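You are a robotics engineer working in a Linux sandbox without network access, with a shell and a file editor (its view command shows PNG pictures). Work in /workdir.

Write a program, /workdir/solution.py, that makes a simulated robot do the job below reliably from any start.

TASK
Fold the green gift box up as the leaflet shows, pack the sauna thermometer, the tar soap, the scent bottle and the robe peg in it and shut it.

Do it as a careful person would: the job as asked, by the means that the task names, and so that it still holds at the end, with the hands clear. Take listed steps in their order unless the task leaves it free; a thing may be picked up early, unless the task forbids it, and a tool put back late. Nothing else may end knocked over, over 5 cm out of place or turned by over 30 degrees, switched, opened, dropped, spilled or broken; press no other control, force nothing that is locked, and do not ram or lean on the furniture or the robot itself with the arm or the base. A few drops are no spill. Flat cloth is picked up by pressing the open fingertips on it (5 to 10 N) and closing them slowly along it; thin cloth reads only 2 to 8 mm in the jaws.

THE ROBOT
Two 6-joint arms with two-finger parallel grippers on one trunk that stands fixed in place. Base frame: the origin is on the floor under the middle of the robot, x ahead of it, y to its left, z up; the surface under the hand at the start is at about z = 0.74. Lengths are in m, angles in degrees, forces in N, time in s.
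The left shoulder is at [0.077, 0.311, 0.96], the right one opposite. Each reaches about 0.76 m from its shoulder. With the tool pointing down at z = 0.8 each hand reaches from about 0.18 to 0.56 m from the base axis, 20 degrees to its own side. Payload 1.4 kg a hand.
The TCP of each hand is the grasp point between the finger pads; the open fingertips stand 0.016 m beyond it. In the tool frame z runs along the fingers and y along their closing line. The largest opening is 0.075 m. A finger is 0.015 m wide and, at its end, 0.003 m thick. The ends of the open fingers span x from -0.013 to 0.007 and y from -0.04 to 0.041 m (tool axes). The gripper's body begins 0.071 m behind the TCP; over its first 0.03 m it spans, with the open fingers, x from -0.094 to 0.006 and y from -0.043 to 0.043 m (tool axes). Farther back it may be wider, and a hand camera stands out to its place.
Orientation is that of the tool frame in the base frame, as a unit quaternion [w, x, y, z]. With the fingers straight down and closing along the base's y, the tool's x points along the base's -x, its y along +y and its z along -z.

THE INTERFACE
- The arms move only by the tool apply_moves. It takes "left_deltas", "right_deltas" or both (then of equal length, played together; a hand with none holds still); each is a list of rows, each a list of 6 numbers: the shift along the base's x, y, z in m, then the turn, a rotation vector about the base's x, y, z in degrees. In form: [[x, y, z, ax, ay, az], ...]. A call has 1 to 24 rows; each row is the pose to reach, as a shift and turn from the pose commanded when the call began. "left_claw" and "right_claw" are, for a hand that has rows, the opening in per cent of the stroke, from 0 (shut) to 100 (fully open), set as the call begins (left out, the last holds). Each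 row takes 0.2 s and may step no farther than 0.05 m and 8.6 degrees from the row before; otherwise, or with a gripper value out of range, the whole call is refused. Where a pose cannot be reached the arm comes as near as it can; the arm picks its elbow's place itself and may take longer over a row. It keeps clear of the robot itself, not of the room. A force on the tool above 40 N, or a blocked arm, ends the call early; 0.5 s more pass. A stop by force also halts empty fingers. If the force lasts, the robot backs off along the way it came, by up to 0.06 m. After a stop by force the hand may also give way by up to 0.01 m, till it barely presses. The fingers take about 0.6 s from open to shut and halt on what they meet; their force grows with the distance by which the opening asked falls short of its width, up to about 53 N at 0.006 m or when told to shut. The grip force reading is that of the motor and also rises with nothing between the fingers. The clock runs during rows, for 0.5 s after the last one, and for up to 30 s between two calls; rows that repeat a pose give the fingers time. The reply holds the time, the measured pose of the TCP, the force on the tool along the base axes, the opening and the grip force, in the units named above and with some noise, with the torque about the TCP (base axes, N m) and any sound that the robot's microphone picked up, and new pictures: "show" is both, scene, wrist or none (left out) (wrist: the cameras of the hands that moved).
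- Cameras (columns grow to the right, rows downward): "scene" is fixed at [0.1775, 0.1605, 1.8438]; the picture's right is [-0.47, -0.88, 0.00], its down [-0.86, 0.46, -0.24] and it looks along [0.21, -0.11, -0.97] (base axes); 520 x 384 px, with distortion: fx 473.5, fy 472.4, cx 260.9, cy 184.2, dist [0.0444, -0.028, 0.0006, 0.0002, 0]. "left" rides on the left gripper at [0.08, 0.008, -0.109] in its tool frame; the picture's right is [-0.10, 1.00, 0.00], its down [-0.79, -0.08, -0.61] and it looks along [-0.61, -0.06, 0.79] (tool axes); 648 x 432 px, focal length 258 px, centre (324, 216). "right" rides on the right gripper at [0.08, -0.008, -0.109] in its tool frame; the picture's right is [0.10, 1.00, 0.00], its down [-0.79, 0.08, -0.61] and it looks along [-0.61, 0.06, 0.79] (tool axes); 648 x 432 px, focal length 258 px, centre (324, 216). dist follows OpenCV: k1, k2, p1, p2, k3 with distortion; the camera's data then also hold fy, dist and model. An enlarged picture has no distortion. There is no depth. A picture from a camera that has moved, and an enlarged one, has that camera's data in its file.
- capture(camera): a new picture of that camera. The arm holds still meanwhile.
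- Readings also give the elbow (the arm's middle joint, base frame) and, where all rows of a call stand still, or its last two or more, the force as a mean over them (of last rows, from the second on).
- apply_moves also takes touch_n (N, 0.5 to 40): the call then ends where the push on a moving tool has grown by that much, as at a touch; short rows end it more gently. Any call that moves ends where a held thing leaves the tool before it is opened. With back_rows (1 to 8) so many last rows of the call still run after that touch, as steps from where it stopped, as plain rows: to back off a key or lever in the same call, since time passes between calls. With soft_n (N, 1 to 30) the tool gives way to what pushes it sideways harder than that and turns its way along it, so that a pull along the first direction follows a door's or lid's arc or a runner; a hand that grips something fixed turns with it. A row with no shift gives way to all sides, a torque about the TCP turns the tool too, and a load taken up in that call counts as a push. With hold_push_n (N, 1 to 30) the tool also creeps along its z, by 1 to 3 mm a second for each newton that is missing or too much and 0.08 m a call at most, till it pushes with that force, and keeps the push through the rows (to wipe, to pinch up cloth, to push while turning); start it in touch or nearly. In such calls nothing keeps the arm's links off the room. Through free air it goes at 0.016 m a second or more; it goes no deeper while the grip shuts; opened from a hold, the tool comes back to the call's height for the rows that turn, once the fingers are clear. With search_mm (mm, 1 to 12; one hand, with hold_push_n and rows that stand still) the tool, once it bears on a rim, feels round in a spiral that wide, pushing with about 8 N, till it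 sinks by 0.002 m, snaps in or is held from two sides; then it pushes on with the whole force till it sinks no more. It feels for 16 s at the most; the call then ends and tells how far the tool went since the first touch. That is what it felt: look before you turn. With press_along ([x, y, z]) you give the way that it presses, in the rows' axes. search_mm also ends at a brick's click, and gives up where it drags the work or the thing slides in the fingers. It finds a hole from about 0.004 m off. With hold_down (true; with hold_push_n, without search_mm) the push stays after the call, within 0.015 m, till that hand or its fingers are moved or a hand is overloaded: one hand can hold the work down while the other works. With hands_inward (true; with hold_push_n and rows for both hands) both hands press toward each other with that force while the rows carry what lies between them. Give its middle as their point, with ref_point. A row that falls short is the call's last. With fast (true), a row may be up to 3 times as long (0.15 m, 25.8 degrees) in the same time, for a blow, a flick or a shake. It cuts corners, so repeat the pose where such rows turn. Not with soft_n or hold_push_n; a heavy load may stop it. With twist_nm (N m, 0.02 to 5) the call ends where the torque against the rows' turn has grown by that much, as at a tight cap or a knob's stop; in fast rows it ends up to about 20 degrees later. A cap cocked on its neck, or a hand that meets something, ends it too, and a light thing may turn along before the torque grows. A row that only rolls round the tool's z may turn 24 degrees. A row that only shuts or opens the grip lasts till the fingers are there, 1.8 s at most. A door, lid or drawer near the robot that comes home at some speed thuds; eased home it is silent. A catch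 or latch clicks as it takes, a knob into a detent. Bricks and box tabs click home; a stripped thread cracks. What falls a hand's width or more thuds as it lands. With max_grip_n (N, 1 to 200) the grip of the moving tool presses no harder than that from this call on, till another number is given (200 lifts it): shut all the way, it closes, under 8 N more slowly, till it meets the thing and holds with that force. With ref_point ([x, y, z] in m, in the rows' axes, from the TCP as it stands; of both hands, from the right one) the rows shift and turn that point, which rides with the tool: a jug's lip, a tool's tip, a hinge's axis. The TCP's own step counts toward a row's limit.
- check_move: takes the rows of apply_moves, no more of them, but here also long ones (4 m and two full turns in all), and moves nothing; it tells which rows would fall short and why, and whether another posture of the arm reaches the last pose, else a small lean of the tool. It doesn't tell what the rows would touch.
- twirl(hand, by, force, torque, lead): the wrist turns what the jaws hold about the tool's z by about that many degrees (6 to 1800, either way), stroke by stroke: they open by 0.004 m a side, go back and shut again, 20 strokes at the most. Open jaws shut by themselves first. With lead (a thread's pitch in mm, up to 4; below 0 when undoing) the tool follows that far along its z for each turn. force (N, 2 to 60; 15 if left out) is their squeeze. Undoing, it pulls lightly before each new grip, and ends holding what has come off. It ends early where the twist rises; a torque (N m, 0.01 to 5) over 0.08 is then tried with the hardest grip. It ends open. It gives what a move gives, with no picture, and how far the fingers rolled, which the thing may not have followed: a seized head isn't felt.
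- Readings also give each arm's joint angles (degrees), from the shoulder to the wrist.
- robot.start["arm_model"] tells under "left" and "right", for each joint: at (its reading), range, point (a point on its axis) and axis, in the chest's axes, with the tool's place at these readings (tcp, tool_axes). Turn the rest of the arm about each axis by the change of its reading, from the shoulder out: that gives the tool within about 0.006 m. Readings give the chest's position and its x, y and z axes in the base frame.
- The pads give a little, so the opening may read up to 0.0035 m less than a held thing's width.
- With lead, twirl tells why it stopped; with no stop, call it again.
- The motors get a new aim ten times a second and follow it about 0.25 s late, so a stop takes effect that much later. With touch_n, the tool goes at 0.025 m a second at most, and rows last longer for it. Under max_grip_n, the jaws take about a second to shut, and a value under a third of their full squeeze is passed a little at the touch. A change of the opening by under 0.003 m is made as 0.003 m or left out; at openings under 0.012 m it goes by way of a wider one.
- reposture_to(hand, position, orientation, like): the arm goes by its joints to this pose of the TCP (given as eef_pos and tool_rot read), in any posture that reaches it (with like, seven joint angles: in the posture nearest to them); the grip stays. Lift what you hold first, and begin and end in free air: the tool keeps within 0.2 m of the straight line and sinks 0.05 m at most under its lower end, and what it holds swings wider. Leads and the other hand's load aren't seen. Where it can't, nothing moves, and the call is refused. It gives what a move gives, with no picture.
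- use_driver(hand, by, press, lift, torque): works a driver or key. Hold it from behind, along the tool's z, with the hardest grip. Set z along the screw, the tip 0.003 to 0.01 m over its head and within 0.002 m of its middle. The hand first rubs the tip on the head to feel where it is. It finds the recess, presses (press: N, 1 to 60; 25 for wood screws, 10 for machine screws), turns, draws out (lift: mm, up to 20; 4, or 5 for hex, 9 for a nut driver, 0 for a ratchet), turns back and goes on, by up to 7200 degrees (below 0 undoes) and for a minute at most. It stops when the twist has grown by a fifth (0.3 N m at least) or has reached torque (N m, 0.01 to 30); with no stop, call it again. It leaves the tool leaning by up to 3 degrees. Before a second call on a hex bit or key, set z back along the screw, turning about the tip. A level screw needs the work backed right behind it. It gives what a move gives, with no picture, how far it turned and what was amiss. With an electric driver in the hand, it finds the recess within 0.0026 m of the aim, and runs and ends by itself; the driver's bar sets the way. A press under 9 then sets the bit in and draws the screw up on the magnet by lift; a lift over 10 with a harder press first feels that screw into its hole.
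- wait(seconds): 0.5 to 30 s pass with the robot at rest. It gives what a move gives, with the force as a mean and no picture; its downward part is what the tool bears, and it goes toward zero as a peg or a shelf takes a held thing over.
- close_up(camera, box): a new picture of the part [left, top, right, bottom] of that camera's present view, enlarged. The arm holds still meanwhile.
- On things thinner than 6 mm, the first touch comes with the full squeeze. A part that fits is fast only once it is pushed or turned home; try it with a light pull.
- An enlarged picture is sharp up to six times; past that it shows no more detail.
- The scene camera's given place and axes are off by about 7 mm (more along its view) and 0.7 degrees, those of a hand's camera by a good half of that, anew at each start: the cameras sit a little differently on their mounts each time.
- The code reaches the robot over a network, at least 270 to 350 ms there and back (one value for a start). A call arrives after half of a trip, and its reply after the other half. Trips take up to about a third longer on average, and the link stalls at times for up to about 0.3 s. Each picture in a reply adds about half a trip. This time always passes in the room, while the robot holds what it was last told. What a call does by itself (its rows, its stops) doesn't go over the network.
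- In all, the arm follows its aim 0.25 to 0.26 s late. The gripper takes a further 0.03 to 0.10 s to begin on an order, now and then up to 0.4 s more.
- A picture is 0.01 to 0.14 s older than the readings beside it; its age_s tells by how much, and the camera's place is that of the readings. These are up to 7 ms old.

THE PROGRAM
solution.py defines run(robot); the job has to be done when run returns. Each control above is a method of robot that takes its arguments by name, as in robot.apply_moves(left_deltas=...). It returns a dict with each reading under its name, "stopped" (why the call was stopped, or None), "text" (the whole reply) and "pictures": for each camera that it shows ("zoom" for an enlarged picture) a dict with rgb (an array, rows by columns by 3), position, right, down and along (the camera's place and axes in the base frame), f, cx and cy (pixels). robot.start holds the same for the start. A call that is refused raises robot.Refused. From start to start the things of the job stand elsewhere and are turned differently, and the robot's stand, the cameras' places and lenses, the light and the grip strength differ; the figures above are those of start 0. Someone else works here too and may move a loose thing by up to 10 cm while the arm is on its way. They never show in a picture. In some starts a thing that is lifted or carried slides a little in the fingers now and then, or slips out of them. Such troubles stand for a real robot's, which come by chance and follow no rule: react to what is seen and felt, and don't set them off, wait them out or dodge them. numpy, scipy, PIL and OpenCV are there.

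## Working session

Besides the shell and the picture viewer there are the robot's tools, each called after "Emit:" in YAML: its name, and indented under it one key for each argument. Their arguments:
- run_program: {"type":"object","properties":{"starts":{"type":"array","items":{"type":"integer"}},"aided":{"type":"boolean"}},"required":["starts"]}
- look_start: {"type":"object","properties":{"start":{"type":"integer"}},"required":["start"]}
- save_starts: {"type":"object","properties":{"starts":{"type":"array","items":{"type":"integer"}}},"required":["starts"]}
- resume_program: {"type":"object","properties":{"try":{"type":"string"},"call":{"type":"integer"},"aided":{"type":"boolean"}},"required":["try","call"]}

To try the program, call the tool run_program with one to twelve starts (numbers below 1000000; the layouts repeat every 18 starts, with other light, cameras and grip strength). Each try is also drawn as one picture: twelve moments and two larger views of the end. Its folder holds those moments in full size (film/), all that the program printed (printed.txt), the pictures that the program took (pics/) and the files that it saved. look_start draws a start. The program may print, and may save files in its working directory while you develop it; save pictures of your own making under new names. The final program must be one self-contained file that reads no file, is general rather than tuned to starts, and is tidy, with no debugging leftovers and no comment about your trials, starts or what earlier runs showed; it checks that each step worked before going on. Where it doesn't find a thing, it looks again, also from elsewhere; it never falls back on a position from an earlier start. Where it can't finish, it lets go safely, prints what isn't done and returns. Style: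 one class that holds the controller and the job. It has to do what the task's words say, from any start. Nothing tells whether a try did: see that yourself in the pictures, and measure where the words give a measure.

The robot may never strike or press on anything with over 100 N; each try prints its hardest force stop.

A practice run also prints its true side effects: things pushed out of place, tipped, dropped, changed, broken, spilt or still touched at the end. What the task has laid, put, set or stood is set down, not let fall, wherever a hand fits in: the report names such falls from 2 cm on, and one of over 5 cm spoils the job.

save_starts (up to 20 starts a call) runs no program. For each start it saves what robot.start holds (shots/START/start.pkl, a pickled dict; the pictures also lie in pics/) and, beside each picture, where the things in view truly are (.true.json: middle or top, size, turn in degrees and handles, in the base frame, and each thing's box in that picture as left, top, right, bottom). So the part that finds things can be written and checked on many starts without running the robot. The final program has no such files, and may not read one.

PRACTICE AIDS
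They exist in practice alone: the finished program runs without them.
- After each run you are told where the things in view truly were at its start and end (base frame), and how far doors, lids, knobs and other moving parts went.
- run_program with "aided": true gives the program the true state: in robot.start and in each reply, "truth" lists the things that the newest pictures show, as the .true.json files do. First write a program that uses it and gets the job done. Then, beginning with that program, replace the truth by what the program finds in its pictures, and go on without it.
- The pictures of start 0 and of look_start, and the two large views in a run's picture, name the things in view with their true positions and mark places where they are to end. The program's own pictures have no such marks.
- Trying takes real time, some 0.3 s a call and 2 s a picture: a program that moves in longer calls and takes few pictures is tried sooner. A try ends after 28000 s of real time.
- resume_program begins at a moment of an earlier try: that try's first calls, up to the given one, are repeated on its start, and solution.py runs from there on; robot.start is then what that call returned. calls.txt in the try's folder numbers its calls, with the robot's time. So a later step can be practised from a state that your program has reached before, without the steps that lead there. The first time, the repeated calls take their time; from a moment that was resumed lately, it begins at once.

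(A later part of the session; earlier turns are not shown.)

```bash
cd /workdir; cat src/10_head.py src/20_arms.py
```

```text
"""Folds the green gift box as its leaflet shows, packs four things in it and shuts it.

Lengths are in m, angles in degrees, forces in N. The job is planned for a blank whose lid lies to the
robot's right; for one that lies the other way round, the robot's readings and moves are mirrored.
The box frame has its origin on the table under the middle of the floor, y toward the lid and x toward
the robot. A hand's pose is that of the point between its fingertips.
"""
from collections import namedtuple
from contextlib import suppress
from functools import cache, partial
from itertools import chain, product, starmap
from types import SimpleNamespace

import cv2
import numpy as np
from scipy import ndimage
from scipy.optimize import least_squares

X, Y, Z = np.eye(3)
L, R = 'left', 'right'


def unit(v):
    return np.asarray(v, float) / np.linalg.norm(v)


def sincos(angle):
    return np.sin(np.radians(angle)), np.cos(np.radians(angle))


def rotation(rotvec):
    return cv2.Rodrigues(np.radians(np.asarray(rotvec, float)))[0]


def rotvec(matrix):
    return np.degrees(cv2.Rodrigues(np.ascontiguousarray(matrix[:3, :3]))[0].ravel())


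def pose(turn=np.eye(3), place=(0, 0, 0)):
    frame = np.eye(4)
    frame[:3, :3], frame[:3, 3] = turn, place
    return frame


def shift(x, y, z):
    return pose(place=(x, y, z))


def about(point, axis, angle):
    turn = rotation(axis * angle)
    return pose(turn, point - turn @ point)


def inverse(frame):
    return pose(frame[:3, :3].T, -frame[:3, :3].T @ frame[:3, 3])


def apply(frame, points):
    return np.asarray(points, float) @ frame[:3, :3].T + frame[:3, 3]


def blend(start, end, part):
    turn = rotation(rotvec(end @ inverse(start)) * part) @ start[:3, :3]
    return pose(turn, start[:3, 3] * (1 - part) + end[:3, 3] * part)


def apart(a, b):
    """The distance and the angle between two poses."""
    return np.linalg.norm(a[:3, 3] - b[:3, 3]), np.linalg.norm(rotvec(a @ inverse(b)))


def heading(vector):
    return np.degrees(np.arctan2(vector[1], vector[0]))


def on_table(x, y, yaw):
    return pose(rotation(Z * yaw), (x, y, TABLE))


def tool(place, yaw=0, tilt=0, toward=0):
    """Fingers down, turned by yaw, then tilted so that they point toward the given heading."""
    sin, cos = sincos(toward)
    return pose(rotation([sin * tilt, -cos * tilt, 0]) @ rotation(Z * yaw) @ np.diag([-1., 1, -1]), place)


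def pushing(frame, force, point=None, torque=0):
    """An aim for a hand: a pose with the wrench that the hand is to exert there."""
    lever = np.zeros(3) if point is None else point - frame[:3, 3]
    return frame, np.r_[force, np.cross(lever, force) + torque]


def lifted(frame, height):
    return shift(0, 0, height) @ frame


def to_block(points, low, high):
    """How far points lie outside a block."""
    outside = np.maximum(low - points, points - high)
    return np.linalg.norm(np.maximum(outside, 0), axis=-1) + np.minimum(outside.max(-1), 0)


def project(points):
    """Pixels of points that are given in a hand camera's frame."""
    return CENTRE + FOCAL * points[..., :2] / np.maximum(points[..., 2:], 1e-3)


def in_picture(pixels, border=2):
    return ((pixels > border) & (pixels < 2 * CENTRE - border)).all(-1)


def sample(image, pixels):
    spots = (pixels - .5).astype(np.float32).reshape(len(pixels), -1, 2)
    values = cv2.remap(image, spots, None, cv2.INTER_LINEAR, borderMode=cv2.BORDER_REPLICATE)
    return values.reshape(pixels.shape[:-1] + image.shape[2:])


def greenness(rgb):
    return (rgb[..., 1] - rgb[..., 0]) / (rgb[..., 1] + rgb[..., 0] + 12)


def warmth(rgb):
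    return (rgb[..., 0] - rgb[..., 2]) / (rgb[..., 0] + rgb[..., 2] + 12)


def cells(points):
    """Row and column of the table's cells at these places."""
    return tuple(np.round((np.asarray(points)[..., :2] - GRID[0, 0, :2]) / CELL).astype(int).clip(0, [249, 399]).T)


def blank_panels():
    """The blank's panels: parent, a point on the crease, the crease's axis and the outline."""
    def mirrored(outline):
        return [(-x, y) for x, y in outline][::-1]

    def whole(half):
        return half + mirrored(half)

    panels = {
        'floor': (None, (0, 0), X, whole([(101.5, -81.5), (101.5, 81.5)])),
        'front wall': ('floor', (0, -81.5), -X, whole([(103.6, -129.6), (103.6, -86), (101.5, -81.5)])),
        'wall top': ('front wall', (0, -129.6), -X, whole([(99.3, -136.3), (99.7, -129.6)])),
        'inner wall': ('wall top', (0, -136.3), -X,
                       whole([(39, -183), (41, -186), (72, -186), (74, -183), (96.5, -183), (99.3, -136.3)])),
        'back wall': ('floor', (0, 81.5), X, whole([(101.5, 81.5), (101.5, 129.7)])),
        'lid': ('back wall', (0, 129.7), X, whole([(97.7, 129.7), (97.7, 282.7)])),
        'flap': ('lid', (0, 282.7), X, whole([(92, 282.7), (80.5, 322.4)]))}
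    for sign, end, order in ((1, 'near ', list), (-1, 'far ', mirrored)):
        panels[end + 'side'] = ('floor', (101.5 * sign, 0), -Y * sign,
                                order([(101.5, -79), (150, -79), (150, 79), (101.5, 79)]))
        panels[end + 'front ear'] = (end + 'side', (0, -78.2), -X, order(
            [(105.2, -138.6), (138.4, -138.6), (148.2, -119.5), (148.2, -79), (105.2, -79)]))
        panels[end + 'back ear'] = (end + 'side', (0, 78.2), X, order(
            [(105, 79), (148.2, 79), (148.2, 114.5), (138, 133.7), (105, 133.7)]))
        panels[end + 'wing'] = ('lid', (97.2 * sign, 0), -Y * sign, order(
            [(97.7, 136.3), (105, 137.5), (113, 142.5), (121, 151), (129, 163.5), (137.2, 179.5),
             (137.2, 261), (97.7, 276)]))
    return {name: SimpleNamespace(parent=parent, pivot=np.r_[np.divide(pivot, 1000), CARD / 2], axis=axis,
                                  outline=np.divide(outline, 1000))
            for name, (parent, pivot, axis, outline) in panels.items()}


def panel_frames(angles):
    """Where each panel lies in the box frame with its creases folded by the given angles."""
    frames = {None: np.eye(4)}
    for name, panel in PANELS.items():
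        frames[name] = frames[panel.parent] @ about(panel.pivot, panel.axis, angles.get(name, 0))
    return frames


def panel_rims():
    """Points along every panel's outline: the panel's number, the place and the direction."""
    rims = []
    for number, panel in enumerate(PANELS.values()):
        for start, end in zip(panel.outline, np.roll(panel.outline, -1, 0)):
            count = max(1, int(np.linalg.norm(end - start) / .003))
            rims += [(number, np.r_[start + (end - start) * (index + .5) / count, 0], np.r_[unit(end - start), 0])
                     for index in range(count)]
    return map(np.array, zip(*rims))


def panel_polygons():
    """Each panel's face, and the quadrangles of its cut edges."""
    polygons = []
    for name, panel in PANELS.items():
        face = np.pad(panel.outline, ((0, 0), (0, 1)))
        edges = np.stack([face, np.roll(face, -1, 0)], 1)
        for other in PANELS.values():
            if other is panel or other.parent == name:
                edges = edges[np.abs(np.cross(edges - other.pivot, other.axis)[..., 2]).max(1) > .001]
        polygons.append((face, np.concatenate([edges, edges[:, ::-1] + Z * CARD], 1)))
    return polygons


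def tones(rgb):
    """Lightness and two hues, weighted for matching."""
    return np.stack([np.log(rgb.mean(-1) + 20), 4 * greenness(rgb), 2 * warmth(rgb)], -1).astype(np.float32)


def stencil(shape, middle, size):
    """A mask over SPOTS of a round (2) or square (12) shape, or of lettering; lengths are in mm."""
    if not isinstance(shape, str):
        return np.float32((((SPOTS - middle) * 2 / size) ** shape).sum(-1) < 1)
    text = cv2.putText(np.zeros((60, 400), np.uint8), shape, (10, 45), cv2.FONT_HERSHEY_SIMPLEX, 1, 1, 4)
    left, top, *extent = cv2.boundingRect(text)
    return sample(cv2.blur(np.float32(text), (3, 3)), ((SPOTS - middle) / size * [1, -1] + .5) * extent + [left, top])


def thing(width, grip, parts):
    """A thing: the width and the spot (x, z) where it is gripped, and its parts.

    Each part has a shape, a middle and a size, its lowest and its highest level in mm, and a colour.
    """
    half = np.max([np.abs(middle) + np.divide(size, 2) for _, middle, size, *_ in parts], 0)
    return SimpleNamespace(width=width, grip=np.array([grip[0], 0, grip[1]]), radius=np.linalg.norm(half) / 1000,
                           top=max(part[4] for part in parts) / 1000, round=half[0] == half[1],
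                           parts=[(stencil(*part[:3]), *part[3:]) for part in parts])


def looks(model, eye, spacing):
    """How a thing on wood looks from an eye in its frame: an image, and points on it and round it.

    The image lies in the plane of the thing's top. Each point has its spot in the image and its place.
    """
    shadow = cv2.GaussianBlur(np.max([part[0] for part in model.parts], 0), (0, 0), 6)
    image, levels = np.zeros((*shadow.shape, 3), np.float32), np.zeros_like(shadow)
    for level in range(round(model.top * 1000) + 1):
        scale = (eye[2] - model.top) / (eye[2] - level / 1000)
        warp = np.c_[np.eye(2) * scale, (1 - scale) * (eye[:2] * 1000 - SPOTS[0, 0])]
        if level == 0:
            image += (1 - .5 * cv2.warpAffine(shadow, warp, shadow.shape))[..., None] * WOOD
        for mask, low, high, colour in model.parts:
            if low <= level <= high:
                mask = cv2.warpAffine(mask, warp, mask.shape)
                image += mask[..., None] * (np.float32(colour) * (1 if level == high else .72) - image)
                levels[mask > .5] = level + .1
    gaps, nearest = ndimage.distance_transform_edt(levels == 0, return_indices=True)
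    spots = np.arange(40000 // spacing ** 2)[:, None] * [.754878, .56984] % 1 * 199
    cell = tuple(spots[:, ::-1].round().astype(int).T)
    level = levels[tuple(nearest)][cell][:, None] / 1000
    places = eye[:2] + ((spots + SPOTS[0, 0]) / 1000 - eye[:2]) * (eye[2] - level) / (eye[2] - model.top)
    keep = gaps[cell] < 3 + spacing
    own = gaps[cell][keep] == 0
    return SimpleNamespace(image=tones(image), spots=spots[keep] + .5, points=np.c_[places, level][keep],
                           own=own, weights=np.float32(np.where(own | model.round, 1, .2)))


def hand_spheres():
    """Spheres (x, y, z, radius) that cover an open gripper and its camera."""
    fingers = [(x, side * (.0375 + radius), -depth, radius) for side in (1, -1)
               for depth, radius in ((.004, .002), (.02, .004), (.04, .008), (.06, .012))
               for x in np.linspace(.006 - radius, radius - .007 - 1.2 * depth, 2 + int(depth / .02))]
    body = [(x, y, -.095, .018) for x in np.linspace(-.085, -.012, 4) for y in np.linspace(-.042, .042, 4)]
    wrist = [(-.044, 0, z, .034) for z in (-.13, -.155, -.18)]
    camera = [(.085, y, -.13, .022) for y in (-.012, .012)] + [(x, 0, -.15, .012) for x in (0, .025, .05)]
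    return np.array(fingers + body + wrist + camera)


TABLE = 0.74
CARD = 0.003
WOOD = (160, 143, 118)
PANELS = blank_panels()
RIM_PANEL, RIM, RIM_WAY = panel_rims()
POLYGONS = panel_polygons()

SPOTS = np.stack(np.meshgrid(np.arange(200), np.arange(200)), -1) - 99.5
THINGS = {
    'sauna thermometer': thing(.052, (.006, .003), [(12, (0, 0), (98, 52), 0, 14, (165, 137, 115)),
                                                    (2, (-35, 0), (7, 7), 14, 14, (70, 55, 45)),
                                                    (2, (15, 0), (47, 47), 14, 23, (185, 160, 75)),
                                                    (2, (15, 0), (42, 42), 23, 23, (215, 215, 212)),
                                                    (2, (15, 0), (4, 4), 23, 23, (70, 70, 70))]),
    'tar soap': thing(.045, (0, .007), [(12, (0, 0), (70, 45), 0, 24, (210, 200, 160)),
                                        (12, (0, 0), (66, 46), 0, 7, (75, 60, 52)),
                                        (12, (0, 0), (52, 46), 12, 19, (120, 110, 88)),
                                        (12, (0, -14.5), (70, 14), 24, 24, (60, 47, 42)),
                                        ('TAR', (-18, 7.5), (22, 15), 24, 24, (45, 40, 32)),
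                                        ('SOAP', (13, 7.5), (32, 15), 24, 24, (45, 40, 32)),
                                        ('80g', (0, -15), (21, 10), 24, 24, (200, 200, 195))]),
    'scent bottle': thing(.032, (-.007, .006), [(12, (34, 0), (21, 19), 3, 19, (55, 54, 54)),
                                                (12, (-11, 0), (65, 32), 0, 24, (85, 45, 30)),
                                                (12, (-11.5, 0), (47, 26), 24, 24, (210, 212, 208)),
                                                ('BIRCH', (-12, 3.5), (26, 10), 24, 24, (85, 115, 85))]),
    'robe peg': thing(.028, (0, .016), [(2, (0, 0), (42, 42), 0, 7, (78, 60, 50)),
                                        (2, (0, 0), (16, 16), 7, 19, (78, 60, 50)),
                                        (2, (0, 0), (29, 29), 19, 29, (100, 76, 62))])}

STROKE = 0.075
TIP = shift(0, 0, .016)
APEX = np.array([.0063, .0018, .0152])
SPHERES = hand_spheres()
MIRROR = np.diag([1., -1, 1, 1])
MOUNT = {L: pose(rotation([-28.43, -31.37, 91.74]), (.08, .008, -.1092))}
MOUNT[R] = MIRROR @ MOUNT[L] @ np.diag([-1., 1, 1, 1])
FOCAL, CENTRE = 257.6, np.array([324., 216.])
SIDE, OTHER = {L: 1, R: -1}, {L: R, R: L}
PLATFORM = np.array([[-.2, -.44, .8], [.16, .44, .85]])
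SHOULDER = {hand: np.array([.06, .3 * side, TABLE]) for hand, side in SIDE.items()}

# The joints: which readings they are, their give in degrees per N m (motor, and gears beyond the
# reading), their friction band and play, and their droop, in degrees.
JOINTS = [0, 1, 3, 4, 5, 6]
MOTOR_GIVE = np.degrees(1 / np.array([80, 80, 80, 10, 10, 10]))
GEAR_GIVE = np.array([.02, .02, .02, .7, .7, .7])
BAND = np.array([.25, .85, .45, .42, .45, .42])
PLAY = np.array([.15, .06, .04, .04, .07, .05])
DROOP = np.array([0, .15, 0, 0, 0, 0])

# An arm that is stretched farther than this follows badly and misreads its force.
LEAST_ELBOW = 30

# The leaflet as a block in its own frame (x through its thickness, y along its foot, z up its face), how
# far it leans back, and what it shows in rows across its face: the height, the colour and the places.
LEAFLET = np.array([[0, -.21, 0], [.1, .21, .3]])
LEAFLET_LEAN = pose(rotation(Y * 28))
LEAFLET_ROWS = [((-.006, 0), 'table', np.linspace(-.2, .2, 14)), ((0, .006), 'white', np.linspace(-.2, .2, 14)),
                ((0, .02), 'white', (-.204, -.19, .19, .204)), ((0, .02), 'table', (-.23, -.216, .216, .23)),
                ((0, .045), 'green', (-.11, -.1, .1, .11)), ((0, .13), 'green', (-.157, -.052, .052, .157)),
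                ((0, .21), 'green', (-.157, -.052, .052, .157)), ((0, .1), 'white', (-.204, -.1, 0, .1, .204))]

# The table from above: the cell size and each cell's place.
CELL = 0.004
GRID = np.stack(np.broadcast_arrays(np.arange(-.1, .9, CELL)[:, None], np.arange(-.8, .8, CELL), TABLE), -1)

# The left hand's stops (x, y, yaw, tilt) on a first and on a further survey of the table.
< truncated lines 325-413 >
...  arm.home = self.solve(hand, tool([.33, .25 * SIDE[hand], .88]))
        self.take_reply(self.reply)
        self.restart()

    def chain(self, hand, joints):
        """The TCP's pose, and each joint's place and axis, at these joint angles."""
        arm = self.arms[hand]
        sin, cos = sincos((joints - arm.zero)[:, None, None])
        frames = [np.eye(4)]
        for step in np.eye(4) + sin * arm.twists + (1 - cos) * arm.twists @ arm.twists:
            frames.append(frames[-1] @ step)
        frames = np.array(frames)
        points = (frames[1:, :3, :3] @ arm.points[..., None])[..., 0] + frames[1:, :3, 3]
        return frames[6] @ arm.tcp, points, (frames[1:, :3, :3] @ arm.axes[..., None])[..., 0]

    def forward(self, hand, joints):
        return self.arms[hand].base @ self.chain(hand, joints)[0] @ TIP

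    def solve(self, hand, goal, joints=None, spare=2, give=12):
        """The joint angles that bring the hand to a pose, or None; at a joint's limit it may be turned off by give."""
        arm = self.arms[hand]
        goal = inverse(arm.base) @ goal
        joints = arm.home if joints is None else joints
        low, high = (arm.limits + arm.offset[:, None] + [spare, -spare]).T
        for _ in range(40):
            tcp, points, axes = self.chain(hand, joints)
            tip = tcp @ TIP
            error = np.r_[goal[:3, 3] - tip[:3, 3], .04 * np.radians(rotvec(goal @ inverse(tip)))]
            slopes = np.c_[np.cross(axes, tip[:3, 3] - points), .04 * axes]
            slopes *= np.where(slopes @ error > 0, joints < high, joints > low)[:, None]
            step = np.degrees(np.linalg.solve(slopes @ slopes.T + 5e-5 * np.eye(6), slopes @ error))
            if np.abs(step).max() < .005:
                break
            joints = np.clip(joints + step * min(1, 20 / np.abs(step).max()), low, high)
        return joints if (np.array(apart(tip, goal)) < (.002, give + .1)).all() else None

    def loads(self, hand, joints, wrench):
        """The joints' torques under a wrench at the fingertips, and how far the hand's weight bends them."""
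        tcp, points, axes = self.chain(hand, joints)
        torques = np.cross(axes, (tcp @ TIP)[:3, 3] - points) @ wrench[:3] + axes @ wrench[3:]
        lever = points[4] + apply(tcp, [-.044, 0, -.1]) - 2 * points[3]
        return torques, np.eye(6)[3] * GEAR_GIVE[3] * (axes[3] @ np.cross(lever, -6.87 * Z))

    def ahead(self, hand, joints, wrench, lean=0):
        """The joint angles to ask for, so that the soft arm comes to the given ones and exerts the wrench."""
        torques, sag = self.loads(hand, joints, wrench)
        return joints - self.arms[hand].offset + torques * (MOTOR_GIVE + GEAR_GIVE) + (BAND + PLAY) * lean - sag - DROOP

    def command(self, hand, *aim):
        return self.chain(hand, self.ahead(hand, *aim))[0]

    def posture(self, hand):
        """The joint angles as read, less their give, and the pose's small rest beyond the model."""
        arm = self.arms[hand]
        torques, sag = self.loads(hand, arm.read_joints, arm.wrench)
        joints = arm.read_joints + sag - PLAY * arm.lean - GEAR_GIVE * torques
        return joints, inverse(self.chain(hand, arm.read_joints)[0]) @ arm.read

    def placed(self, hand, posture):
        """Where the TCP truly is in a posture."""
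        arm = self.arms[hand]
        return arm.base @ self.chain(hand, posture[0] + arm.offset)[0] @ posture[1]

    def tip(self, hand):
        return self.placed(hand, self.posture(hand)) @ TIP

    def goal(self, hand):
        return self.forward(hand, self.arms[hand].joints)

    def body(self, hand, joints):
        """Spheres that cover the hand and the forearm."""
        tcp, points, _ = self.chain(hand, joints)
        links = np.r_[np.linspace(points[4], points[3], 3), np.linspace(points[3], points[2], 6)[1:]]
        return np.r_[np.c_[apply(tcp @ TIP, SPHERES[:, :3]), SPHERES[:, 3]], np.c_[links, np.full(8, .036)]]

    def off_platform(self, hand, joints):
        """How far a hand is from the robot's platform and from its own shoulder and upper arm."""
        centres, radii = np.split(self.body(hand, joints), [3], 1)
        shoulder = np.linalg.norm(centres - SHOULDER[hand] - Z * .19, axis=1) - .062
        upper_arm = np.linspace(*self.chain(hand, joints)[1][1:3], 10)[:7]
        gaps = np.linalg.norm(centres[:, None] - upper_arm, axis=2).min(1) - .04 + (np.arange(len(radii)) >= len(SPHERES))
        return (np.min([to_block(centres, *PLATFORM), shoulder, gaps], 0) - radii[:, 0]).min()

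    def off_leaflet(self, spheres):
        if self.leaflet is None:
            return 1
        return (to_block(apply(inverse(self.leaflet), spheres[:, :3]), *LEAFLET) - spheres[:, 3]).min()

    def clearance(self, hand, joints):
        return min(self.off_platform(hand, joints), self.off_leaflet(self.body(hand, joints)))

    def leeway(self, hand, goal):
        """How much room a hand has at a pose, or -1 if it can't get there."""
        joints = self.solve(hand, goal, spare=5, give=0)
        return -1 if joints is None or joints[2] > 152 else self.clearance(hand, joints)

    def reaches(self, hand, goal, room=.012):
        return self.leeway(hand, goal) > room

    # ------------------------------------------------------------------ moving

    def take_reply(self, reply):
        self.reply = reply
        self.clicks += reply.get('text', '').count('click')
        for arm in self.arms.values():
            real, *vector = unit(reply[arm.name + '_tool_rot'])
            turn = rotation(unit(vector) * 2 * heading([real, np.linalg.norm(vector)]))
            arm.read = self.flip @ pose(turn, reply[arm.name + '_eef_pos']) @ self.flip
            arm.read_joints = np.array(reply[arm.name + '_joint angles'])[JOINTS]
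            arm.width = reply[arm.name + '_grip_width']

    def restart(self):
        """Takes the measured poses for the commanded ones, as the robot does after a stop."""
        for hand, arm in self.arms.items():
            arm.asked, arm.wrench, arm.lean = arm.read, np.zeros(6), np.zeros(6)
            arm.joints = self.posture(hand)[0] + arm.offset

    def anchor(self, hand):
        """Makes the commanded pose known again by asking for it outright."""
        arm = self.arms[hand]
        asked = self.command(hand, arm.joints, np.zeros(6), arm.lean)
        real = self.flip @ asked @ self.flip
        turn = rotvec(real)
        sin, cos = sincos(np.linalg.norm(turn) / 2)
        try:
            self.take_reply(self.robot.reposture_to(
                hand=arm.name, position=real[:3, 3].tolist(), orientation=[cos, *(sin * unit(turn)).tolist()],
                like=self.reply[arm.name + '_joint angles']))
            arm.asked = asked
        except self.robot.Refused:
            pass

    def deltas(self, hand, frames):
        arm = self.arms[hand]
        first = self.flip @ arm.asked @ self.flip
        rows = [self.flip @ frame @ self.flip for frame in frames]
        return [np.r_[row[:3, 3] - first[:3, 3], rotvec(row @ inverse(first))].tolist() for row in rows]

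    def move(self, ways, jaws=None, grip=None, step=.015, turn=6, ramp=6, hold=0, by_joints=False):
        """Moves hands together through their lists of aims, each a pose or a pose with a wrench.

        jaws gives the openings and grip the squeeze. A row is at most step long, turns by turn and
        changes the force by ramp; hold rows stand still at the end.
        """
        paths = {hand: [(self.arms[hand].joints, self.arms[hand].wrench)] for hand in ways}
        for index in range(max(map(len, ways.values()))):
            legs, count = {}, 1
            for hand, way in ways.items():
                aim = way[min(index, len(way) - 1)]
                end, wrench = aim if isinstance(aim, tuple) else (aim, np.zeros(6))
                joints, before = paths[hand][-1]
                start = self.forward(hand, joints)
                distance, angle = apart(start, end)
                count = max(count, distance / step, angle / turn, np.linalg.norm(wrench - before) / ramp)
                legs[hand] = joints, start, end, before, wrench
            count = int(np.ceil(count - .01))
            for hand, (first, start, end, before, wrench) in legs.items():
                last = self.solve(hand, end) if by_joints else first
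                for part in np.arange(1, count + 1) / count:
                    if not by_joints:
                        last = self.solve(hand, blend(start, end, part), last)
                    if last is None:
                        raise RuntimeError(f'a pose is out of the {self.arms[hand].name} hand\'s reach')
                    joints = first + (last - first) * part if by_joints else last
                    paths[hand].append((joints, before + (wrench - before) * part))
        options = {self.arms[hand].name + '_claw': float(np.clip(100 * width / STROKE, 0, 100))
                   for hand, width in (jaws or {}).items()}
        if grip:
            options['max_grip_n'] = grip
        self.send({hand: path[1:] + path[-1:] * hold for hand, path in paths.items()}, options)

    def send(self, paths, options):
        rows = {hand: [self.arms[hand].asked] for hand in paths}
        for points in zip(*paths.values()):
            ahead = {}
            for hand, (joints, wrench) in zip(paths, points):
                arm = self.arms[hand]
                arm.lean = np.clip(arm.lean + (joints - arm.joints) / .25, -1, 1)
                arm.joints, arm.wrench = joints, wrench
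                ahead[hand] = self.command(hand, joints, wrench, arm.lean)
            count = 1 + int(np.max([np.divide(apart(rows[hand][-1], ahead[hand]), (.048, 8.3)) for hand in rows]))
            for hand, row in rows.items():
                row += [blend(row[-1], ahead[hand], part / count) for part in range(1, count + 1)]
        total = len(rows[hand]) - 1
        for part in np.array_split(np.arange(total) + 1, -(-total // 24)):
            for hand, row in rows.items():
                arm = self.arms[hand]
                options[arm.name + '_deltas'] = self.deltas(hand, [row[index] for index in part])
                arm.asked = row[part[-1]]
            self.take_reply(self.robot.apply_moves(**options))
            if self.reply['stopped'] or 'out of reach' in self.reply['text']:
                self.restart()
                raise RuntimeError(self.reply['stopped'] or 'a hand fell short of its pose')

    def go(self, hand, *aims, jaw=None, **options):
        self.move({hand: aims}, None if jaw is None else {hand: jaw}, **options)

    def raised(self, hand, frame, height):
        """The pose lifted to this height over the table, or as far toward it as the arm reaches."""
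        for part in (1, .7, .4):
            higher = lifted(frame, max(0, TABLE + height - frame[2, 3]) * part)
            if self.solve(hand, higher) is not None:
                return higher
        return frame

    def route(self, hand, goal, height, aside, count):
        """Poses that lead a hand to its goal at a height, clear of the leaflet and the platform."""
        way = [self.raised(hand, end, height) for end in (self.goal(hand), goal)]
        first, last = (self.solve(hand, end) for end in way)
        if first is None or last is None:
            raise RuntimeError(f'a pose is out of the {self.arms[hand].name} hand\'s reach')
        room = min(.03, self.clearance(hand, first), self.clearance(hand, last)) - .004
        for joints in np.linspace(first, last, count)[1:-1]:
            stop = self.raised(hand, shift(0, aside * SIDE[hand], 0) @ self.forward(hand, joints), height)
            inward = unit((SHOULDER[hand] - stop[:3, 3]) * [1, 1, 0])
            detours = [shift(*inward * far + Z * up) @ stop for up in (0, .04, .08)
                       for far in (0, .02, -.02, .04, -.04, .06, .08, .1, .13, .16)]
            free = next((detour for detour in detours if self.reaches(hand, detour, room)), None)
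            way.insert(-1, max(detours, key=partial(self.leeway, hand)) if free is None else free)
        return way + [goal]

    def between(self, *poses):
        """The gap between the left and the right arm at these poses."""
        joints = list(map(self.solve, SIDE, poses))
        if any(part is None for part in joints):
            return 0
        left, right = map(self.body, SIDE, joints)
        return (np.linalg.norm(left[:, None, :3] - right[:, :3], axis=2) - left[:, 3:] - right[:, 3]).min()

    def travel(self, goals, jaws=None, height=.09, **options):
        """Takes hands to their poses over everything that lies on the table, and round each other."""
        count = max(6, *(int(apart(self.goal(hand), goal)[0] / .05) for hand, goal in goals.items()))
        for aside in (0, .025, .05):
            routes = {hand: self.route(hand, goal, height, aside, count) for hand, goal in goals.items()}
            if len(routes) < 2 or min(map(self.between, routes[L][1:-2], routes[R][1:-2])) > .025:
                break
        self.move(routes, jaws, **{'grip': 200, 'step': .04, 'turn': 7.5, 'by_joints': True, **options})

    @staticmethod
    def rest(hand):
        return tool([.3, .42 * SIDE[hand], .93])

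    def park(self, *hands):
        self.travel({hand: self.rest(hand) for hand in hands})

    def let_go(self):
        """Opens both hands a little, draws them back and makes their poses known again."""
        for opening in (.02, 0, 0):
            free = []
            for hand, arm in self.arms.items():
                with suppress(RuntimeError):
                    self.go(hand, self.goal(hand), jaw=arm.width + opening, grip=200, hold=1)
                with suppress(RuntimeError):
                    back = self.goal(hand) @ shift(0, 0, -.03)
                    self.go(hand, back, self.raised(hand, back, .11), step=.02)
                    free.append(hand)
            if len(free) == 2:
                with suppress(RuntimeError):
                    for hand in free:
                        self.anchor(hand)
                    return self.park(L, R)

    def wait(self, seconds):
        self.take_reply(self.robot.wait(seconds=seconds))

    def photo(self, hand, level=0):
        """A picture from a hand's camera of what lies at a level over the table, white-balanced on the grey gripper."""
        arm = self.arms[hand]
        rgb = self.straightened(hand, self.robot.capture(camera=arm.name)['pictures'][arm.name])
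        return SimpleNamespace(hand=hand, rgb=rgb, posture=self.posture(hand), width=arm.width, level=level)

    def straightened(self, hand, picture):
        white = self.arms[hand].white
        rgb = picture['rgb'] * (white[1] / white)
        return np.ascontiguousarray(rgb[:, ::-1] if self.mirrored else rgb, np.float32)

    def camera(self, photo):
        return lifted(self.placed(photo.hand, photo.posture), -photo.level) @ self.arms[photo.hand].mount
```

```bash
cd /workdir; sed -n 320,368p src/10_head.py; sed -n 1,50p src/20_arms.py
```

```text
# The table from above: the cell size and each cell's place.
CELL = 0.004
GRID = np.stack(np.broadcast_arrays(np.arange(-.1, .9, CELL)[:, None], np.arange(-.8, .8, CELL), TABLE), -1)

# The left hand's stops (x, y, yaw, tilt) on a first and on a further survey of the table.
SURVEYS = (((.3, .35, -20, 10), (.36, .2, 0, 22), (.38, .45, 10, 16), (.2, .45, 0, 10), (.25, .45, 80, 10)),
           ((.25, .5, 100, 10), (.12, .58, 20, 10), (.45, .52, 20, 25), (.42, .3, -10, 30), (.35, .3, -60, 10),
            (.34, .14, -50, 10)))

# For each ear, the hand that folds it and that hand's pose on the way (ear's angle, yaw, tilt, toward).
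EARS = {'near front ear': (L, [(-40, 50, 0, 0), (0, 66, 12, 0), (60, 70, 12, -50), (120, 70, 5, -90)]),
        'far front ear': (L, [(0, 20, 8, -50), (45, 50, 8, -70), (90, 80, 10, -60), (150, 85, 15, 0)]),
        'near back ear': (R, [(-40, -50, 0, 0), (0, -62, 12, 0), (60, -66, 12, 50), (120, -66, 5, 90)]),
        'far back ear': (R, [(0, -20, 8, 50), (45, -50, 8, 70), (90, -72, 10, 60), (150, -72, 15, 0)])}

# Where the box best lies for each part of the job (x, y, yaw), and how it is folded then.
FRONT = ('front wall', 'wall top', 'inner wall')
CHAINS = ((FRONT[:1], FRONT[1:]), (['back wall'], ['lid']))
SIDES_UP = {'near side': 92, 'far side': 92}
TRAY = {**SIDES_UP, **dict.fromkeys([*FRONT, *EARS], 90)}
STATIONS = {'far side': ((.371, .029, 185), {}),
            'near side': ((.379, .046, 173), {'far side': 94, 'far front ear': -40, 'far back ear': -40}),
            'far ears': ((.38, .005, 180), {**SIDES_UP, **dict.fromkeys(EARS, -40)}),
            'near ears': ((.38, .005, 180), {**TRAY, **dict.fromkeys(FRONT, 0)}),
            'far wing': ((.35, .2, 180), TRAY),
            'near wing': ((.38, .23, 175), {**TRAY, 'far wing': 96}),
            'lid': ((.35, 0, 180), {**TRAY, 'far wing': 96, 'near wing': 96})}

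# How each outer panel is folded: the station; the least and the wished angle at rest; the hand that nips it
# and the one that sweeps it over, each with its spot along the crease, its outer finger and its lean; that
# hand's first and last roll and its last push; and the other hand's spot, pose (yaw, tilt, toward) and force.
Edge = namedtuple('Edge', 'station rest nip sweep rolls push spot hold force')
EDGES = {
    'far side': Edge('far side', (84, 95), (L, -.045, 1, 0), (L, -.045, 1, -17), (8, 0), 17,
                     (.02, .018), (-55, 33, 80), 20),
    'near side': Edge('near side', (84, 95), (R, .03, 1, 0), (L, -.01, -1, 10), (8, 22), 17,
                      (-.04, .02), (40, 33, 95), 20),
    'far wing': Edge('far wing', (93, 99), (L, .2, 1, 0), (L, .198, 1, -17), (8, 0), 6,
                     (.019, .258), (-62, 27, 80), 20),
    'near wing': Edge('near wing', (93, 97), (R, .2, 1, 0), (L, .195, -1, 20), (8, 22), 6,
                      (-.015, .26), (-10, 35, 78), 18),
    'flap': Edge('near wing', (42, 50), (R, 0, -1, 0), (R, 0, -1, 0), (12, 0), 4, (0, .185), (0, 35, -90), 18)}

# How far a panel is swept over, and where it then comes to rest.
SPRING_BACK = ((80, 102, 130, 153, 160, 172), (38, 53, 76, 89, 96, 104))

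# Where each thing lies in the box.
SLOTS = {'sauna thermometer': (-.049, .002), 'tar soap': (.012, .026), 'scent bottle': (.062, .002),
         'robe peg': (.012, -.037)}


class Unfinished(Exception):
    """A part of the job that can't be done."""


class BoxPacker:
    """The arms' controller, the seeing and the job."""

    def __init__(self, robot):
        self.robot = robot
        self.reply = robot.start
        self.box = None
        self.angles = dict.fromkeys(PANELS, 0.)
        self.loose = []
        self.clicks = 0
        self.leaflet = None
        self.things = {}
        self.bare = np.zeros(GRID.shape[:2], bool)
        self.set_up_arms(mirrored=False)

    # ------------------------------------------------------------------ the arms' model

    def set_up_arms(self, mirrored):
        start = self.robot.start
        self.mirrored = mirrored
        self.flip = MIRROR if mirrored else np.eye(4)
        chest = self.flip @ pose(np.array(start['chest axes']).T, start['chest position'])
        self.arms = {}
        for hand, name in zip((L, R), (R, L) if mirrored else (L, R)):
            model = start['arm_model'][name]
            points = apply(chest, np.array(model['point'])[JOINTS])
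            axes = np.array([unit(chest[:3, :3] @ model['axis'][j]) for j in JOINTS]) * self.flip[1, 1]
            twists = np.zeros((6, 4, 4))
            twists[:, :3, :3] = np.cross(np.eye(3), axes[:, None])
            twists[:, :3, 3] = np.cross(points, axes)
            left, _, right = np.linalg.svd(np.array(model['tool_axes']).T)
            self.arms[hand] = arm = SimpleNamespace(
                name=name, points=points, axes=axes, twists=twists, zero=np.array(model['at'])[JOINTS],
                limits=np.array(model['range'], float)[JOINTS], offset=np.zeros(6), base=np.eye(4), mount=MOUNT[hand],
                tcp=chest @ pose(left @ right, model['tcp']) @ self.flip,
                white=start['pictures'][name]['rgb'][350:420, 240:400].mean((0, 1)))
            arm.limits[2, 0] = LEAST_ELBOW
            arm.home = arm.zero
            arm.home = self.solve(hand, tool([.33, .25 * SIDE[hand], .88]))
        self.take_reply(self.reply)
        self.restart()

    def chain(self, hand, joints):
        """The TCP's pose, and each joint's place and axis, at these joint angles."""
```

```bash
cd /workdir; cat src/30_see.py
```

```text
    # ------------------------------------------------------------------ seeing the box

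    @staticmethod
    def drawn(view, angles):
        """The mask of the box's green faces in a picture; view is the box frame in the camera's frame."""
        mask, frames = np.zeros((432, 648), np.uint8), list(panel_frames(angles).values())[1:]
        for number in np.argsort([frame[2] @ [*face.mean(0), 1] for frame, (face, _) in zip(frames, POLYGONS)]):
            frame, (face, cuts) = view @ frames[number], POLYGONS[number]
            for corners, colour in ((cuts, 0), (face[None] + Z * CARD * (frame[:3, 2] @ frame[:3, 3] < 0), 1)):
                pixels = np.clip(project(apply(frame, corners)) - .5, -4000, 4000) * 8
                cv2.fillPoly(mask, pixels.astype(np.int32), colour, shift=3)
        return mask

    @staticmethod
    def rim_pixels(view, angles, numbers, points):
        """Pixels of points on numbered panels, on the faces that are turned to the camera."""
        frames = (view @ np.array(list(panel_frames(angles).values())[1:]))[numbers]
        facing = (frames[:, :3, 2] * frames[:, :3, 3]).sum(1, keepdims=True) < 0
        return project((frames[:, :3, :3] @ (points + facing * Z * CARD)[..., None])[..., 0] + frames[:, :3, 3])

    def outline(self, view, angles):
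        """The rim points that lie on the box's outline in a picture, their pixels and outward normals."""
        mask, pixels = self.drawn(view, angles), self.rim_pixels(view, angles, RIM_PANEL, RIM)
        way = self.rim_pixels(view, angles, RIM_PANEL, RIM + RIM_WAY * .001) - pixels
        normals = way[:, ::-1] * [1, -1] / (np.linalg.norm(way, axis=1, keepdims=True) + 1e-9)
        steps = np.array([2.5, 4, 6])[:, None] * normals[:, None]
        ahead, behind = (~sample(mask, pixels[:, None] + sign * steps).any(1) for sign in (1, -1))
        normals[behind] *= -1
        keep = (ahead != behind) & in_picture(pixels) & (np.linalg.norm(way, axis=1) > .15)
        return RIM_PANEL[keep], RIM[keep], pixels[keep], normals[keep]

    @staticmethod
    def edge_strengths(photo, pixels, normals, steps):
        """How sharply green card gives way to table at each step along the normals."""
        if not hasattr(photo, 'green'):
            photo.green = cv2.GaussianBlur(greenness(photo.rgb), (0, 0), .7)
            photo.red = cv2.GaussianBlur(photo.rgb[..., 0] - photo.rgb[..., 1], (0, 0), .6)
        spots = pixels[:, None] + normals[:, None] * steps[:, None]
        out = normals[:, None]
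        rise = sample(photo.red, spots + out) - sample(photo.red, spots - out)
        card = sample(photo.green, spots - 3 * out) > .06
        table = sample(photo.green, spots + 3 * out) < -.02
        return rise * (card & table & in_picture(spots + 3 * out, 1))

    def fit(self, photos, scene, spread, most):
        """Fits the box's outline to photos.

        scene maps the unknowns, which are zero to within spread, to the box frame in each camera's frame
        and to the creases' angles. The outline may be off by most pixels. Gives the unknowns, their
        covariance and the number of points that fit.
        """
        values = np.zeros(len(spread))
        for reach in (reach for reach in (60, 45, 30, 20, 12, 8, 5, 3, 3) if reach <= most):
            views, angles = scene(values)
            matches = []
            for photo, view in zip(photos, views):
                numbers, points, pixels, normals = self.outline(view, angles)
                steps = np.arange(-reach, reach + .1, .5)
                strength = (self.edge_strengths(photo, pixels, normals, steps) if len(points)
                            else np.zeros((0, len(steps))))
                best = np.clip(strength.argmax(1), 1, len(steps) - 2)
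                low, peak, high = (strength[np.arange(len(best)), best + index] for index in (-1, 0, 1))
                offset = steps[best] + np.clip((low - high) / np.minimum(low - 2 * peak + high, -1e-6), -1, 1) / 4
                matches.append([part[peak > 8] for part in (numbers, points, pixels + normals * offset[:, None],
                                                            normals)])

            def misses(guess):
                views, angles = scene(guess)
                return np.concatenate([((target - self.rim_pixels(view, angles, numbers, points)) * normals).sum(1)
                                       for view, (numbers, points, target, normals) in zip(views, matches)])

            miss = misses(values)
            slopes = np.array([(miss - misses(values + step)) * 100 for step in np.diag(spread) / 100]).T
            for _ in range(4):
                weight = 1 / (1 + (miss / max(.6, reach / 5)) ** 2)
                normal = slopes.T @ (slopes * weight[:, None]) + np.eye(len(spread))
                values = values + spread * np.linalg.solve(normal, slopes.T @ (weight * miss) - values / spread)
                miss = misses(values)
        return values, np.linalg.inv(normal) * np.outer(spread, spread), int((np.abs(miss) < 1).sum())

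    def fit_blank(self, photo, box, most=60):
        """Finds the flat blank in the camera's own frame; gives the number of points that fit."""
        guess = inverse(self.camera(photo)) @ box

        def scene(values):
            return [pose(rotation(values[3:]), values[:3]) @ guess], {}

        values, photo.doubt, count = self.fit([photo], scene, np.repeat([.02, 6], 3), most)
        photo.view = scene(values)[0][0]
        return count

    def from_above(self, photo, image, height=0):
        """An image of a photo's size laid out on the table, and which cells it shows."""
        points = apply(inverse(self.camera(photo)), GRID + Z * height)
        pixels = np.clip(project(points), -99, 999)
        free = sample(self.unhidden(photo), pixels) > 0
        return sample(image, pixels), in_picture(pixels) & free & (points[..., 2] > .05)

    def steep(self, photo):
        """The cells on which a photo looks down steeply."""
        eye = self.camera(photo)[:3, 3]
        return eye[2] - TABLE > .48 * np.linalg.norm(eye - GRID, axis=2)

    def unhidden(self, photo):
        """The mask of the pixels that the hand's own gripper leaves free."""
        if not hasattr(photo, 'free'):
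            photo.free = np.ones((432, 648), np.uint8)
            photo.free[305:, 185:490] = 0
            for side in (-1, 1):
                finger = [(x, side * (photo.width / 2 + y), TIP[2, 3] - depth)
                          for depth, thick in ((-.003, .006), (.03, .014), (.05, .024), (.075, .03))
                          for x in (.009, -.009 - 1.2 * depth) for y in (-.003, thick)]
                corners = project(apply(inverse(self.arms[photo.hand].mount), finger))
                cv2.fillConvexPoly(photo.free, cv2.convexHull(corners.astype(np.int32)), 0)
        return photo.free

    def share(self, photos, colour, height=0):
        """For each cell, in what share of the photos it shows a colour, and in how many it is seen."""
        votes = views = 0
        for photo in photos:
            green, warm = greenness(photo.rgb), warmth(photo.rgb)
            shows = {'green': green > .08, 'white': (np.abs(green) < .08) & (warm < .075),
                     'table': (green < -.015) & (green > -.13) & (warm > .085)}[colour]
            shows, seen = self.from_above(photo, shows.astype(np.float32), height)
            votes, views = votes + shows * seen, views + seen
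        return (votes / (views + .5)).astype(np.float32), views

    def find_leaflet(self, photos):
        """The leaflet's frame, or None."""
        rows = [(self.share(photos, colour, apply(LEAFLET_LEAN, [0, 0, up])[2])[0],
                 apply(LEAFLET_LEAN, [[0, y, up] for y in places]) + X * ahead)
                for (ahead, up), colour, places in LEAFLET_ROWS]
        found, best = None, .4 * sum(len(points) for _, points in rows)
        for yaw in np.arange(-90, 91, 1.5):
            score = 0
            for image, points in rows:
                for down, right in apply(pose(rotation(Z * yaw)), points)[:, :2] / CELL:
                    score = score + cv2.warpAffine(image, np.array([[1, 0, -right], [0, 1, -down]]), (400, 250))
            if score.max() > best:
                found, best = on_table(*GRID.reshape(-1, 3)[score.argmax(), :2], yaw) @ LEAFLET_LEAN, score.max()
        return found

    def map_table(self, photos):
        """Notes for each cell how far it is from anything that is neither table nor the blank."""
        for photo in photos:
            self.bare |= (self.share([photo], 'table')[0] > .4) & self.steep(photo)
        blank = cv2.dilate(self.footprint(self.first_box, {}), np.ones((7, 7)))
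        table = ndimage.binary_closing(self.bare | (blank > 0), iterations=2)
        labels = ndimage.label(ndimage.binary_opening(table, iterations=3))[0]
        table = labels == labels[cells(self.first_box[:3, 3])]
        if self.leaflet is not None:
            behind = apply(LEAFLET_LEAN @ inverse(self.leaflet), GRID)
            table &= (behind[..., 0] < 0) | (np.abs(behind[..., 1]) > LEAFLET[1, 1])
        self.room = ndimage.distance_transform_edt(np.pad(ndimage.binary_fill_holes(table), 1))[1:-1, 1:-1] * CELL

    @staticmethod
    def footprint(box, angles, names=PANELS):
        """The cells of the table that these panels cover."""
        mask = np.zeros(GRID.shape[:2], np.uint8)
        frames = panel_frames(angles)
        for name in names:
            corners = apply(box @ frames[name], np.pad(PANELS[name].outline, ((0, 0), (0, 1))))
            cv2.fillPoly(mask, [np.round((corners - GRID[0, 0])[:, 1::-1] / CELL).astype(np.int32)], 1)
        return mask

    def survey(self, further=False):
        """Photos of the whole table from both hands; further ones are taken from elsewhere."""
        photos = []
        for x, y, yaw, tilt in SURVEYS[further]:
            goals = {hand: tool([x, y * side, TABLE + .26], yaw * side, tilt, yaw * side) for hand, side in SIDE.items()}
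            goals = {hand: goal if self.reaches(hand, goal) else self.rest(hand) for hand, goal in goals.items()}
            self.travel(goals, {L: 0, R: 0}, hold=2)
            photos += [self.photo(L), self.photo(R)]
        return photos

    def find_blank(self, photos):
        """The flat blank's pose, or None."""
        evidence = np.sign(self.share(photos, 'green')[0] - self.share(photos, 'table')[0])
        scores = []
        for yaw in range(0, 360, 4):
            mask = self.footprint(on_table(*GRID[125, 200, :2], yaw), {})[35:216, 110:291]
            score = cv2.filter2D(evidence, -1, 2. * mask - cv2.dilate(mask, np.ones((9, 9))))
            scores.append((score.max() / mask.sum(), yaw, GRID.reshape(-1, 3)[score.argmax()]))
        best = max(scores, key=lambda entry: entry[0])
        other = max((entry for entry in scores if abs((entry[1] - best[1]) % 360 - 180) < 30),
                    key=lambda entry: entry[0])
        found, most = None, 150
        for _, yaw, place in (best, other):
            counts = [self.fit_blank(photo, on_table(*place[:2], yaw)) for photo in photos[:4]]
            if sum(counts) > most:
                most, photo = sum(counts), photos[np.argmax(counts)]
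                box = self.camera(photo) @ photo.view
                found = on_table(*box[:2, 3], heading(box[:, 0]))
        return found

    # ------------------------------------------------------------------ calibration

    def sight_fingertips(self, hand):
        """Notes the directions in which the hand's camera sees its open fingertips."""
        arm = self.arms[hand]
        picture = self.robot.close_up(camera=arm.name, box=[216, 130, 432, 274])['pictures']['zoom']
        image = cv2.GaussianBlur(self.straightened(hand, picture), (0, 0), .75)
        centre = np.array([image.shape[1] - picture['cx'] if self.mirrored else picture['cx'], picture['cy']])
        zoom = picture['f'] / FOCAL
        arm.apexes = np.array([(APEX + Y * arm.width / 2) * [1, side, 1] for side in (-1, 1)])
        arm.sights = []
        for column, row in centre + (project(apply(inverse(arm.mount), arm.apexes)) - CENTRE) * zoom:
            left, top = int(max(0, column - 24 * zoom)), int(max(0, row - 24 * zoom))
            window = image[top:int(row + 34 * zoom), left:int(column + 24 * zoom)]
            grey = (np.abs(greenness(window)) < .09) & (window[..., 1] < 1.45 * arm.white[1] + 12)
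            labels = ndimage.label(ndimage.binary_opening(grey, np.ones((3, 3))))[0]
            rows, columns = np.nonzero(labels == np.bincount(labels[-1], labels[-1] > 0).argmax())
            apex = [left + columns[rows < rows.min() + 2.5 * zoom].mean() + .5, top + rows.min()]
            arm.sights.append((apex - centre) / zoom + CENTRE)

    def blank_photos(self, hand, count, chance):
        """Photos of the flat blank from varied postures of one arm."""
        photos, side = [], SIDE[hand]
        spots = (tool(apply(self.box, [0, y, .07]), -60 * side, tilt, -60 * side)
                 for tilt in (0, 20, 40) for y in (.07, .15, 0, .22, -.05, .28))
        self.travel({hand: next((spot for spot in spots if self.reaches(hand, spot, .03)), self.rest(hand))},
                    {hand: STROKE}, hold=2)
        self.sight_fingertips(hand)
        for _ in range(3000):
            place = apply(self.box, chance.uniform([-.13, -.12, .07], [.13, .22, .13]))
            goal = tool(place, chance.uniform(-135, 45) * side, chance.uniform(0, 35), chance.uniform(0, 360))
            if place[1] * side < -.12 or not self.reaches(hand, goal, .035):
                continue
            view = inverse(goal @ inverse(TIP) @ self.arms[hand].mount) @ self.box
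            pixels = self.outline(view, {})[2]
            if (pixels[:, 1] < 230).sum() < 170:
                continue
            if self.attempt(partial(self.travel, {hand: goal}, {hand: 0}, hold=2)):
                photos.append(self.photo(hand))
            if len(photos) == count:
                break
        self.park(hand)
        return photos

    def calibrate(self, photos, most):
        """Finds the joints' offsets, the cameras' mounts, the arms' bases and the blank's pose.

        Gives how many of the photos then agree.
        """
        box = self.box
        photos = [photo for photo in photos if self.fit_blank(photo, box, most) > 80]
        spread = np.r_[np.tile(np.repeat([2.5, .0045, .45, .005], [6, 3, 3, 3]), 2), .05, .05, 10]
        least = np.diag(np.repeat([.0005, .09], 3) ** 2)
        whiten = [np.linalg.inv(np.linalg.cholesky(.3 * photo.doubt + least)) for photo in photos]

        def misses(scaled):
            values = scaled * spread
            self.box = box @ pose(rotation(Z * values[32]), (*values[30:32], 0))
            parts = [scaled]
            for hand, own in ((L, values[:15]), (R, values[15:30])):
                arm = self.arms[hand]
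                arm.joints = arm.joints + own[:6] - arm.offset
                arm.offset, arm.base = own[:6], shift(*own[12:])
                arm.mount = MOUNT[hand] @ pose(rotation(own[9:12]), own[6:9])
                parts.append((project(apply(inverse(arm.mount), arm.apexes)) - arm.sights).ravel() / .26)
            for photo, weights in zip(photos, whiten):
                error = photo.view @ inverse(self.box) @ self.camera(photo)
                parts.append(weights @ np.r_[error[:3, 3], rotvec(error)])
            return np.concatenate(parts)

        def slopes(scaled):
            return np.array([misses(scaled + step) - misses(scaled - step) for step in np.eye(33) * .01]).T / .02

        best = least_squares(misses, np.zeros(33), slopes, loss='soft_l1', max_nfev=40)
        self.last_errors = np.abs(misses(best.x)[41:]).reshape(-1, 6).max(1)
        return (self.last_errors < 10).sum()

    # ------------------------------------------------------------------ following the box

    def evidence(self, photo):
        """For each pixel, from 1 for green card to -1 for anything else; grippers count as 0."""
        green = greenness(photo.rgb)
        gripper = (np.abs(green) < .05) & (warmth(photo.rgb) < .04) & (photo.rgb[..., 1] < 1.6 * self.arms[photo.hand].white[1])
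        green = np.clip((green - .04) / .06, -1, 1)
        return (green + cv2.dilate(green, cv2.getStructuringElement(cv2.MORPH_CROSS, (3, 3)))) / 2 * self.unhidden(photo) * ~gripper

    def measure(self, photos, names):
        """Notes the box's pose and the angles of the named creases."""
        views = [inverse(self.camera(photo)) @ self.box for photo in photos]
        evidence = list(map(self.evidence, photos))
        first, ways = np.array([0., 0, 0] + [self.angles[name] for name in names]), np.eye(3 + len(names))
        trades = [ways[3 + names.index(PANELS[name].parent)] - 1.3 * way for name, way in zip(names, ways[3:])
                  if PANELS[name].parent in names and 'ear' not in name]

        def state(values):
            move = pose(rotation(Z * values[2] / 2.5), (*values[:2] / 1000, 0))
            return move, {**self.angles, **dict(zip(names, values[3:]))}

        def cover(values):
            move, angles = state(values)
            return (sum(image[self.drawn(view @ move, angles) > 0].sum() for view, image in zip(views, evidence))
                    - 15 * np.sqrt(np.abs(values - first)).sum())

        def climb(values, steps, ways):
            best = cover(values)
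            for step, way, sign in product(steps, ways, (1, -1)):
                while (better := cover(values + sign * step * way)) > best:
                    values, best = values + sign * step * way, better
            return values

        def scene(changes):
            move, angles = state(values + changes[:len(values)])
            slips = changes[len(values):].reshape(-1, 6)
            return [pose(rotation(slip[3:]), slip[:3]) @ view @ move for slip, view in zip(slips, views)], angles

        def scan(values, *groups):
            chosen = [np.isin(['x', 'y', 'yaw', *names], group) for group in groups]
            if np.sum(chosen) < sum(map(len, groups)):
                return values
            angles = product(range(-48 * (groups[0][0] in EARS), 126, 6 * len(groups)), repeat=len(groups))
            return max([values] + [np.select(chosen, choice, values) for choice in angles], key=cover)

        def settle(values):
            for _ in range(2):
                values = climb(values, (24, 12, 6, 3), ways[:3])
                for groups in (*CHAINS, *([[name]] for name in names)):
                    values = scan(values, *groups)
                values = climb(values, (8, 4, 2), [*ways, *trades])
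            return values

        starts = np.unique([first, *(scan(first, *groups) for groups in CHAINS)], axis=0)
        values = max(map(settle, starts), key=cover)
        spread = np.r_[np.full(len(values), 4.), np.tile(np.repeat([.0007, .15], 3), len(photos))]
        move, self.angles = state(values + self.fit(photos, scene, spread, 8)[0][:len(values)])
        self.box = self.box @ move

    def check_box(self, hand):
        """Makes sure that the box still lies where it was last seen."""
        before = self.box
        self.measure([self.photo(hand)], ())
        seen, self.box = self.box, before
        if apart(before, seen)[0] > .015:
            raise RuntimeError('the box is not where it was')

    def observe(self):
        """Looks at the box with both hands and notes its pose and its creases' angles."""
        def view(hand, x, y, yaws):
            views = (self.over_box([x, y + out * SIDE[hand], up], -yaw * SIDE[hand])
                     for out in (0, .04, -.04, .08, .12) for up in (.17, .14) for yaw in yaws)
            return next((view for view in views if self.reaches(hand, view, .02)), self.rest(hand))

        upright, raised = self.angles['front wall'] > 70, 'lid' in self.loose
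        ears = any(name in EARS for name in self.loose)
        self.travel({L: view(L, 0, -.04 if upright and not raised else -.12, (80, 50)),
                     R: view(R, 0, .34 if raised else .22 if ears else .26, (80, 50))},
                    dict.fromkeys(SIDE, 0 if ears else STROKE), hold=2)
        photos = [self.photo(L), self.photo(R)]
        if 'wall top' in self.loose:
            self.travel({L: view(L, .07, -.11, (0, 20))}, hold=2)
            photos.append(self.photo(L))
        self.measure(photos, self.loose)
```

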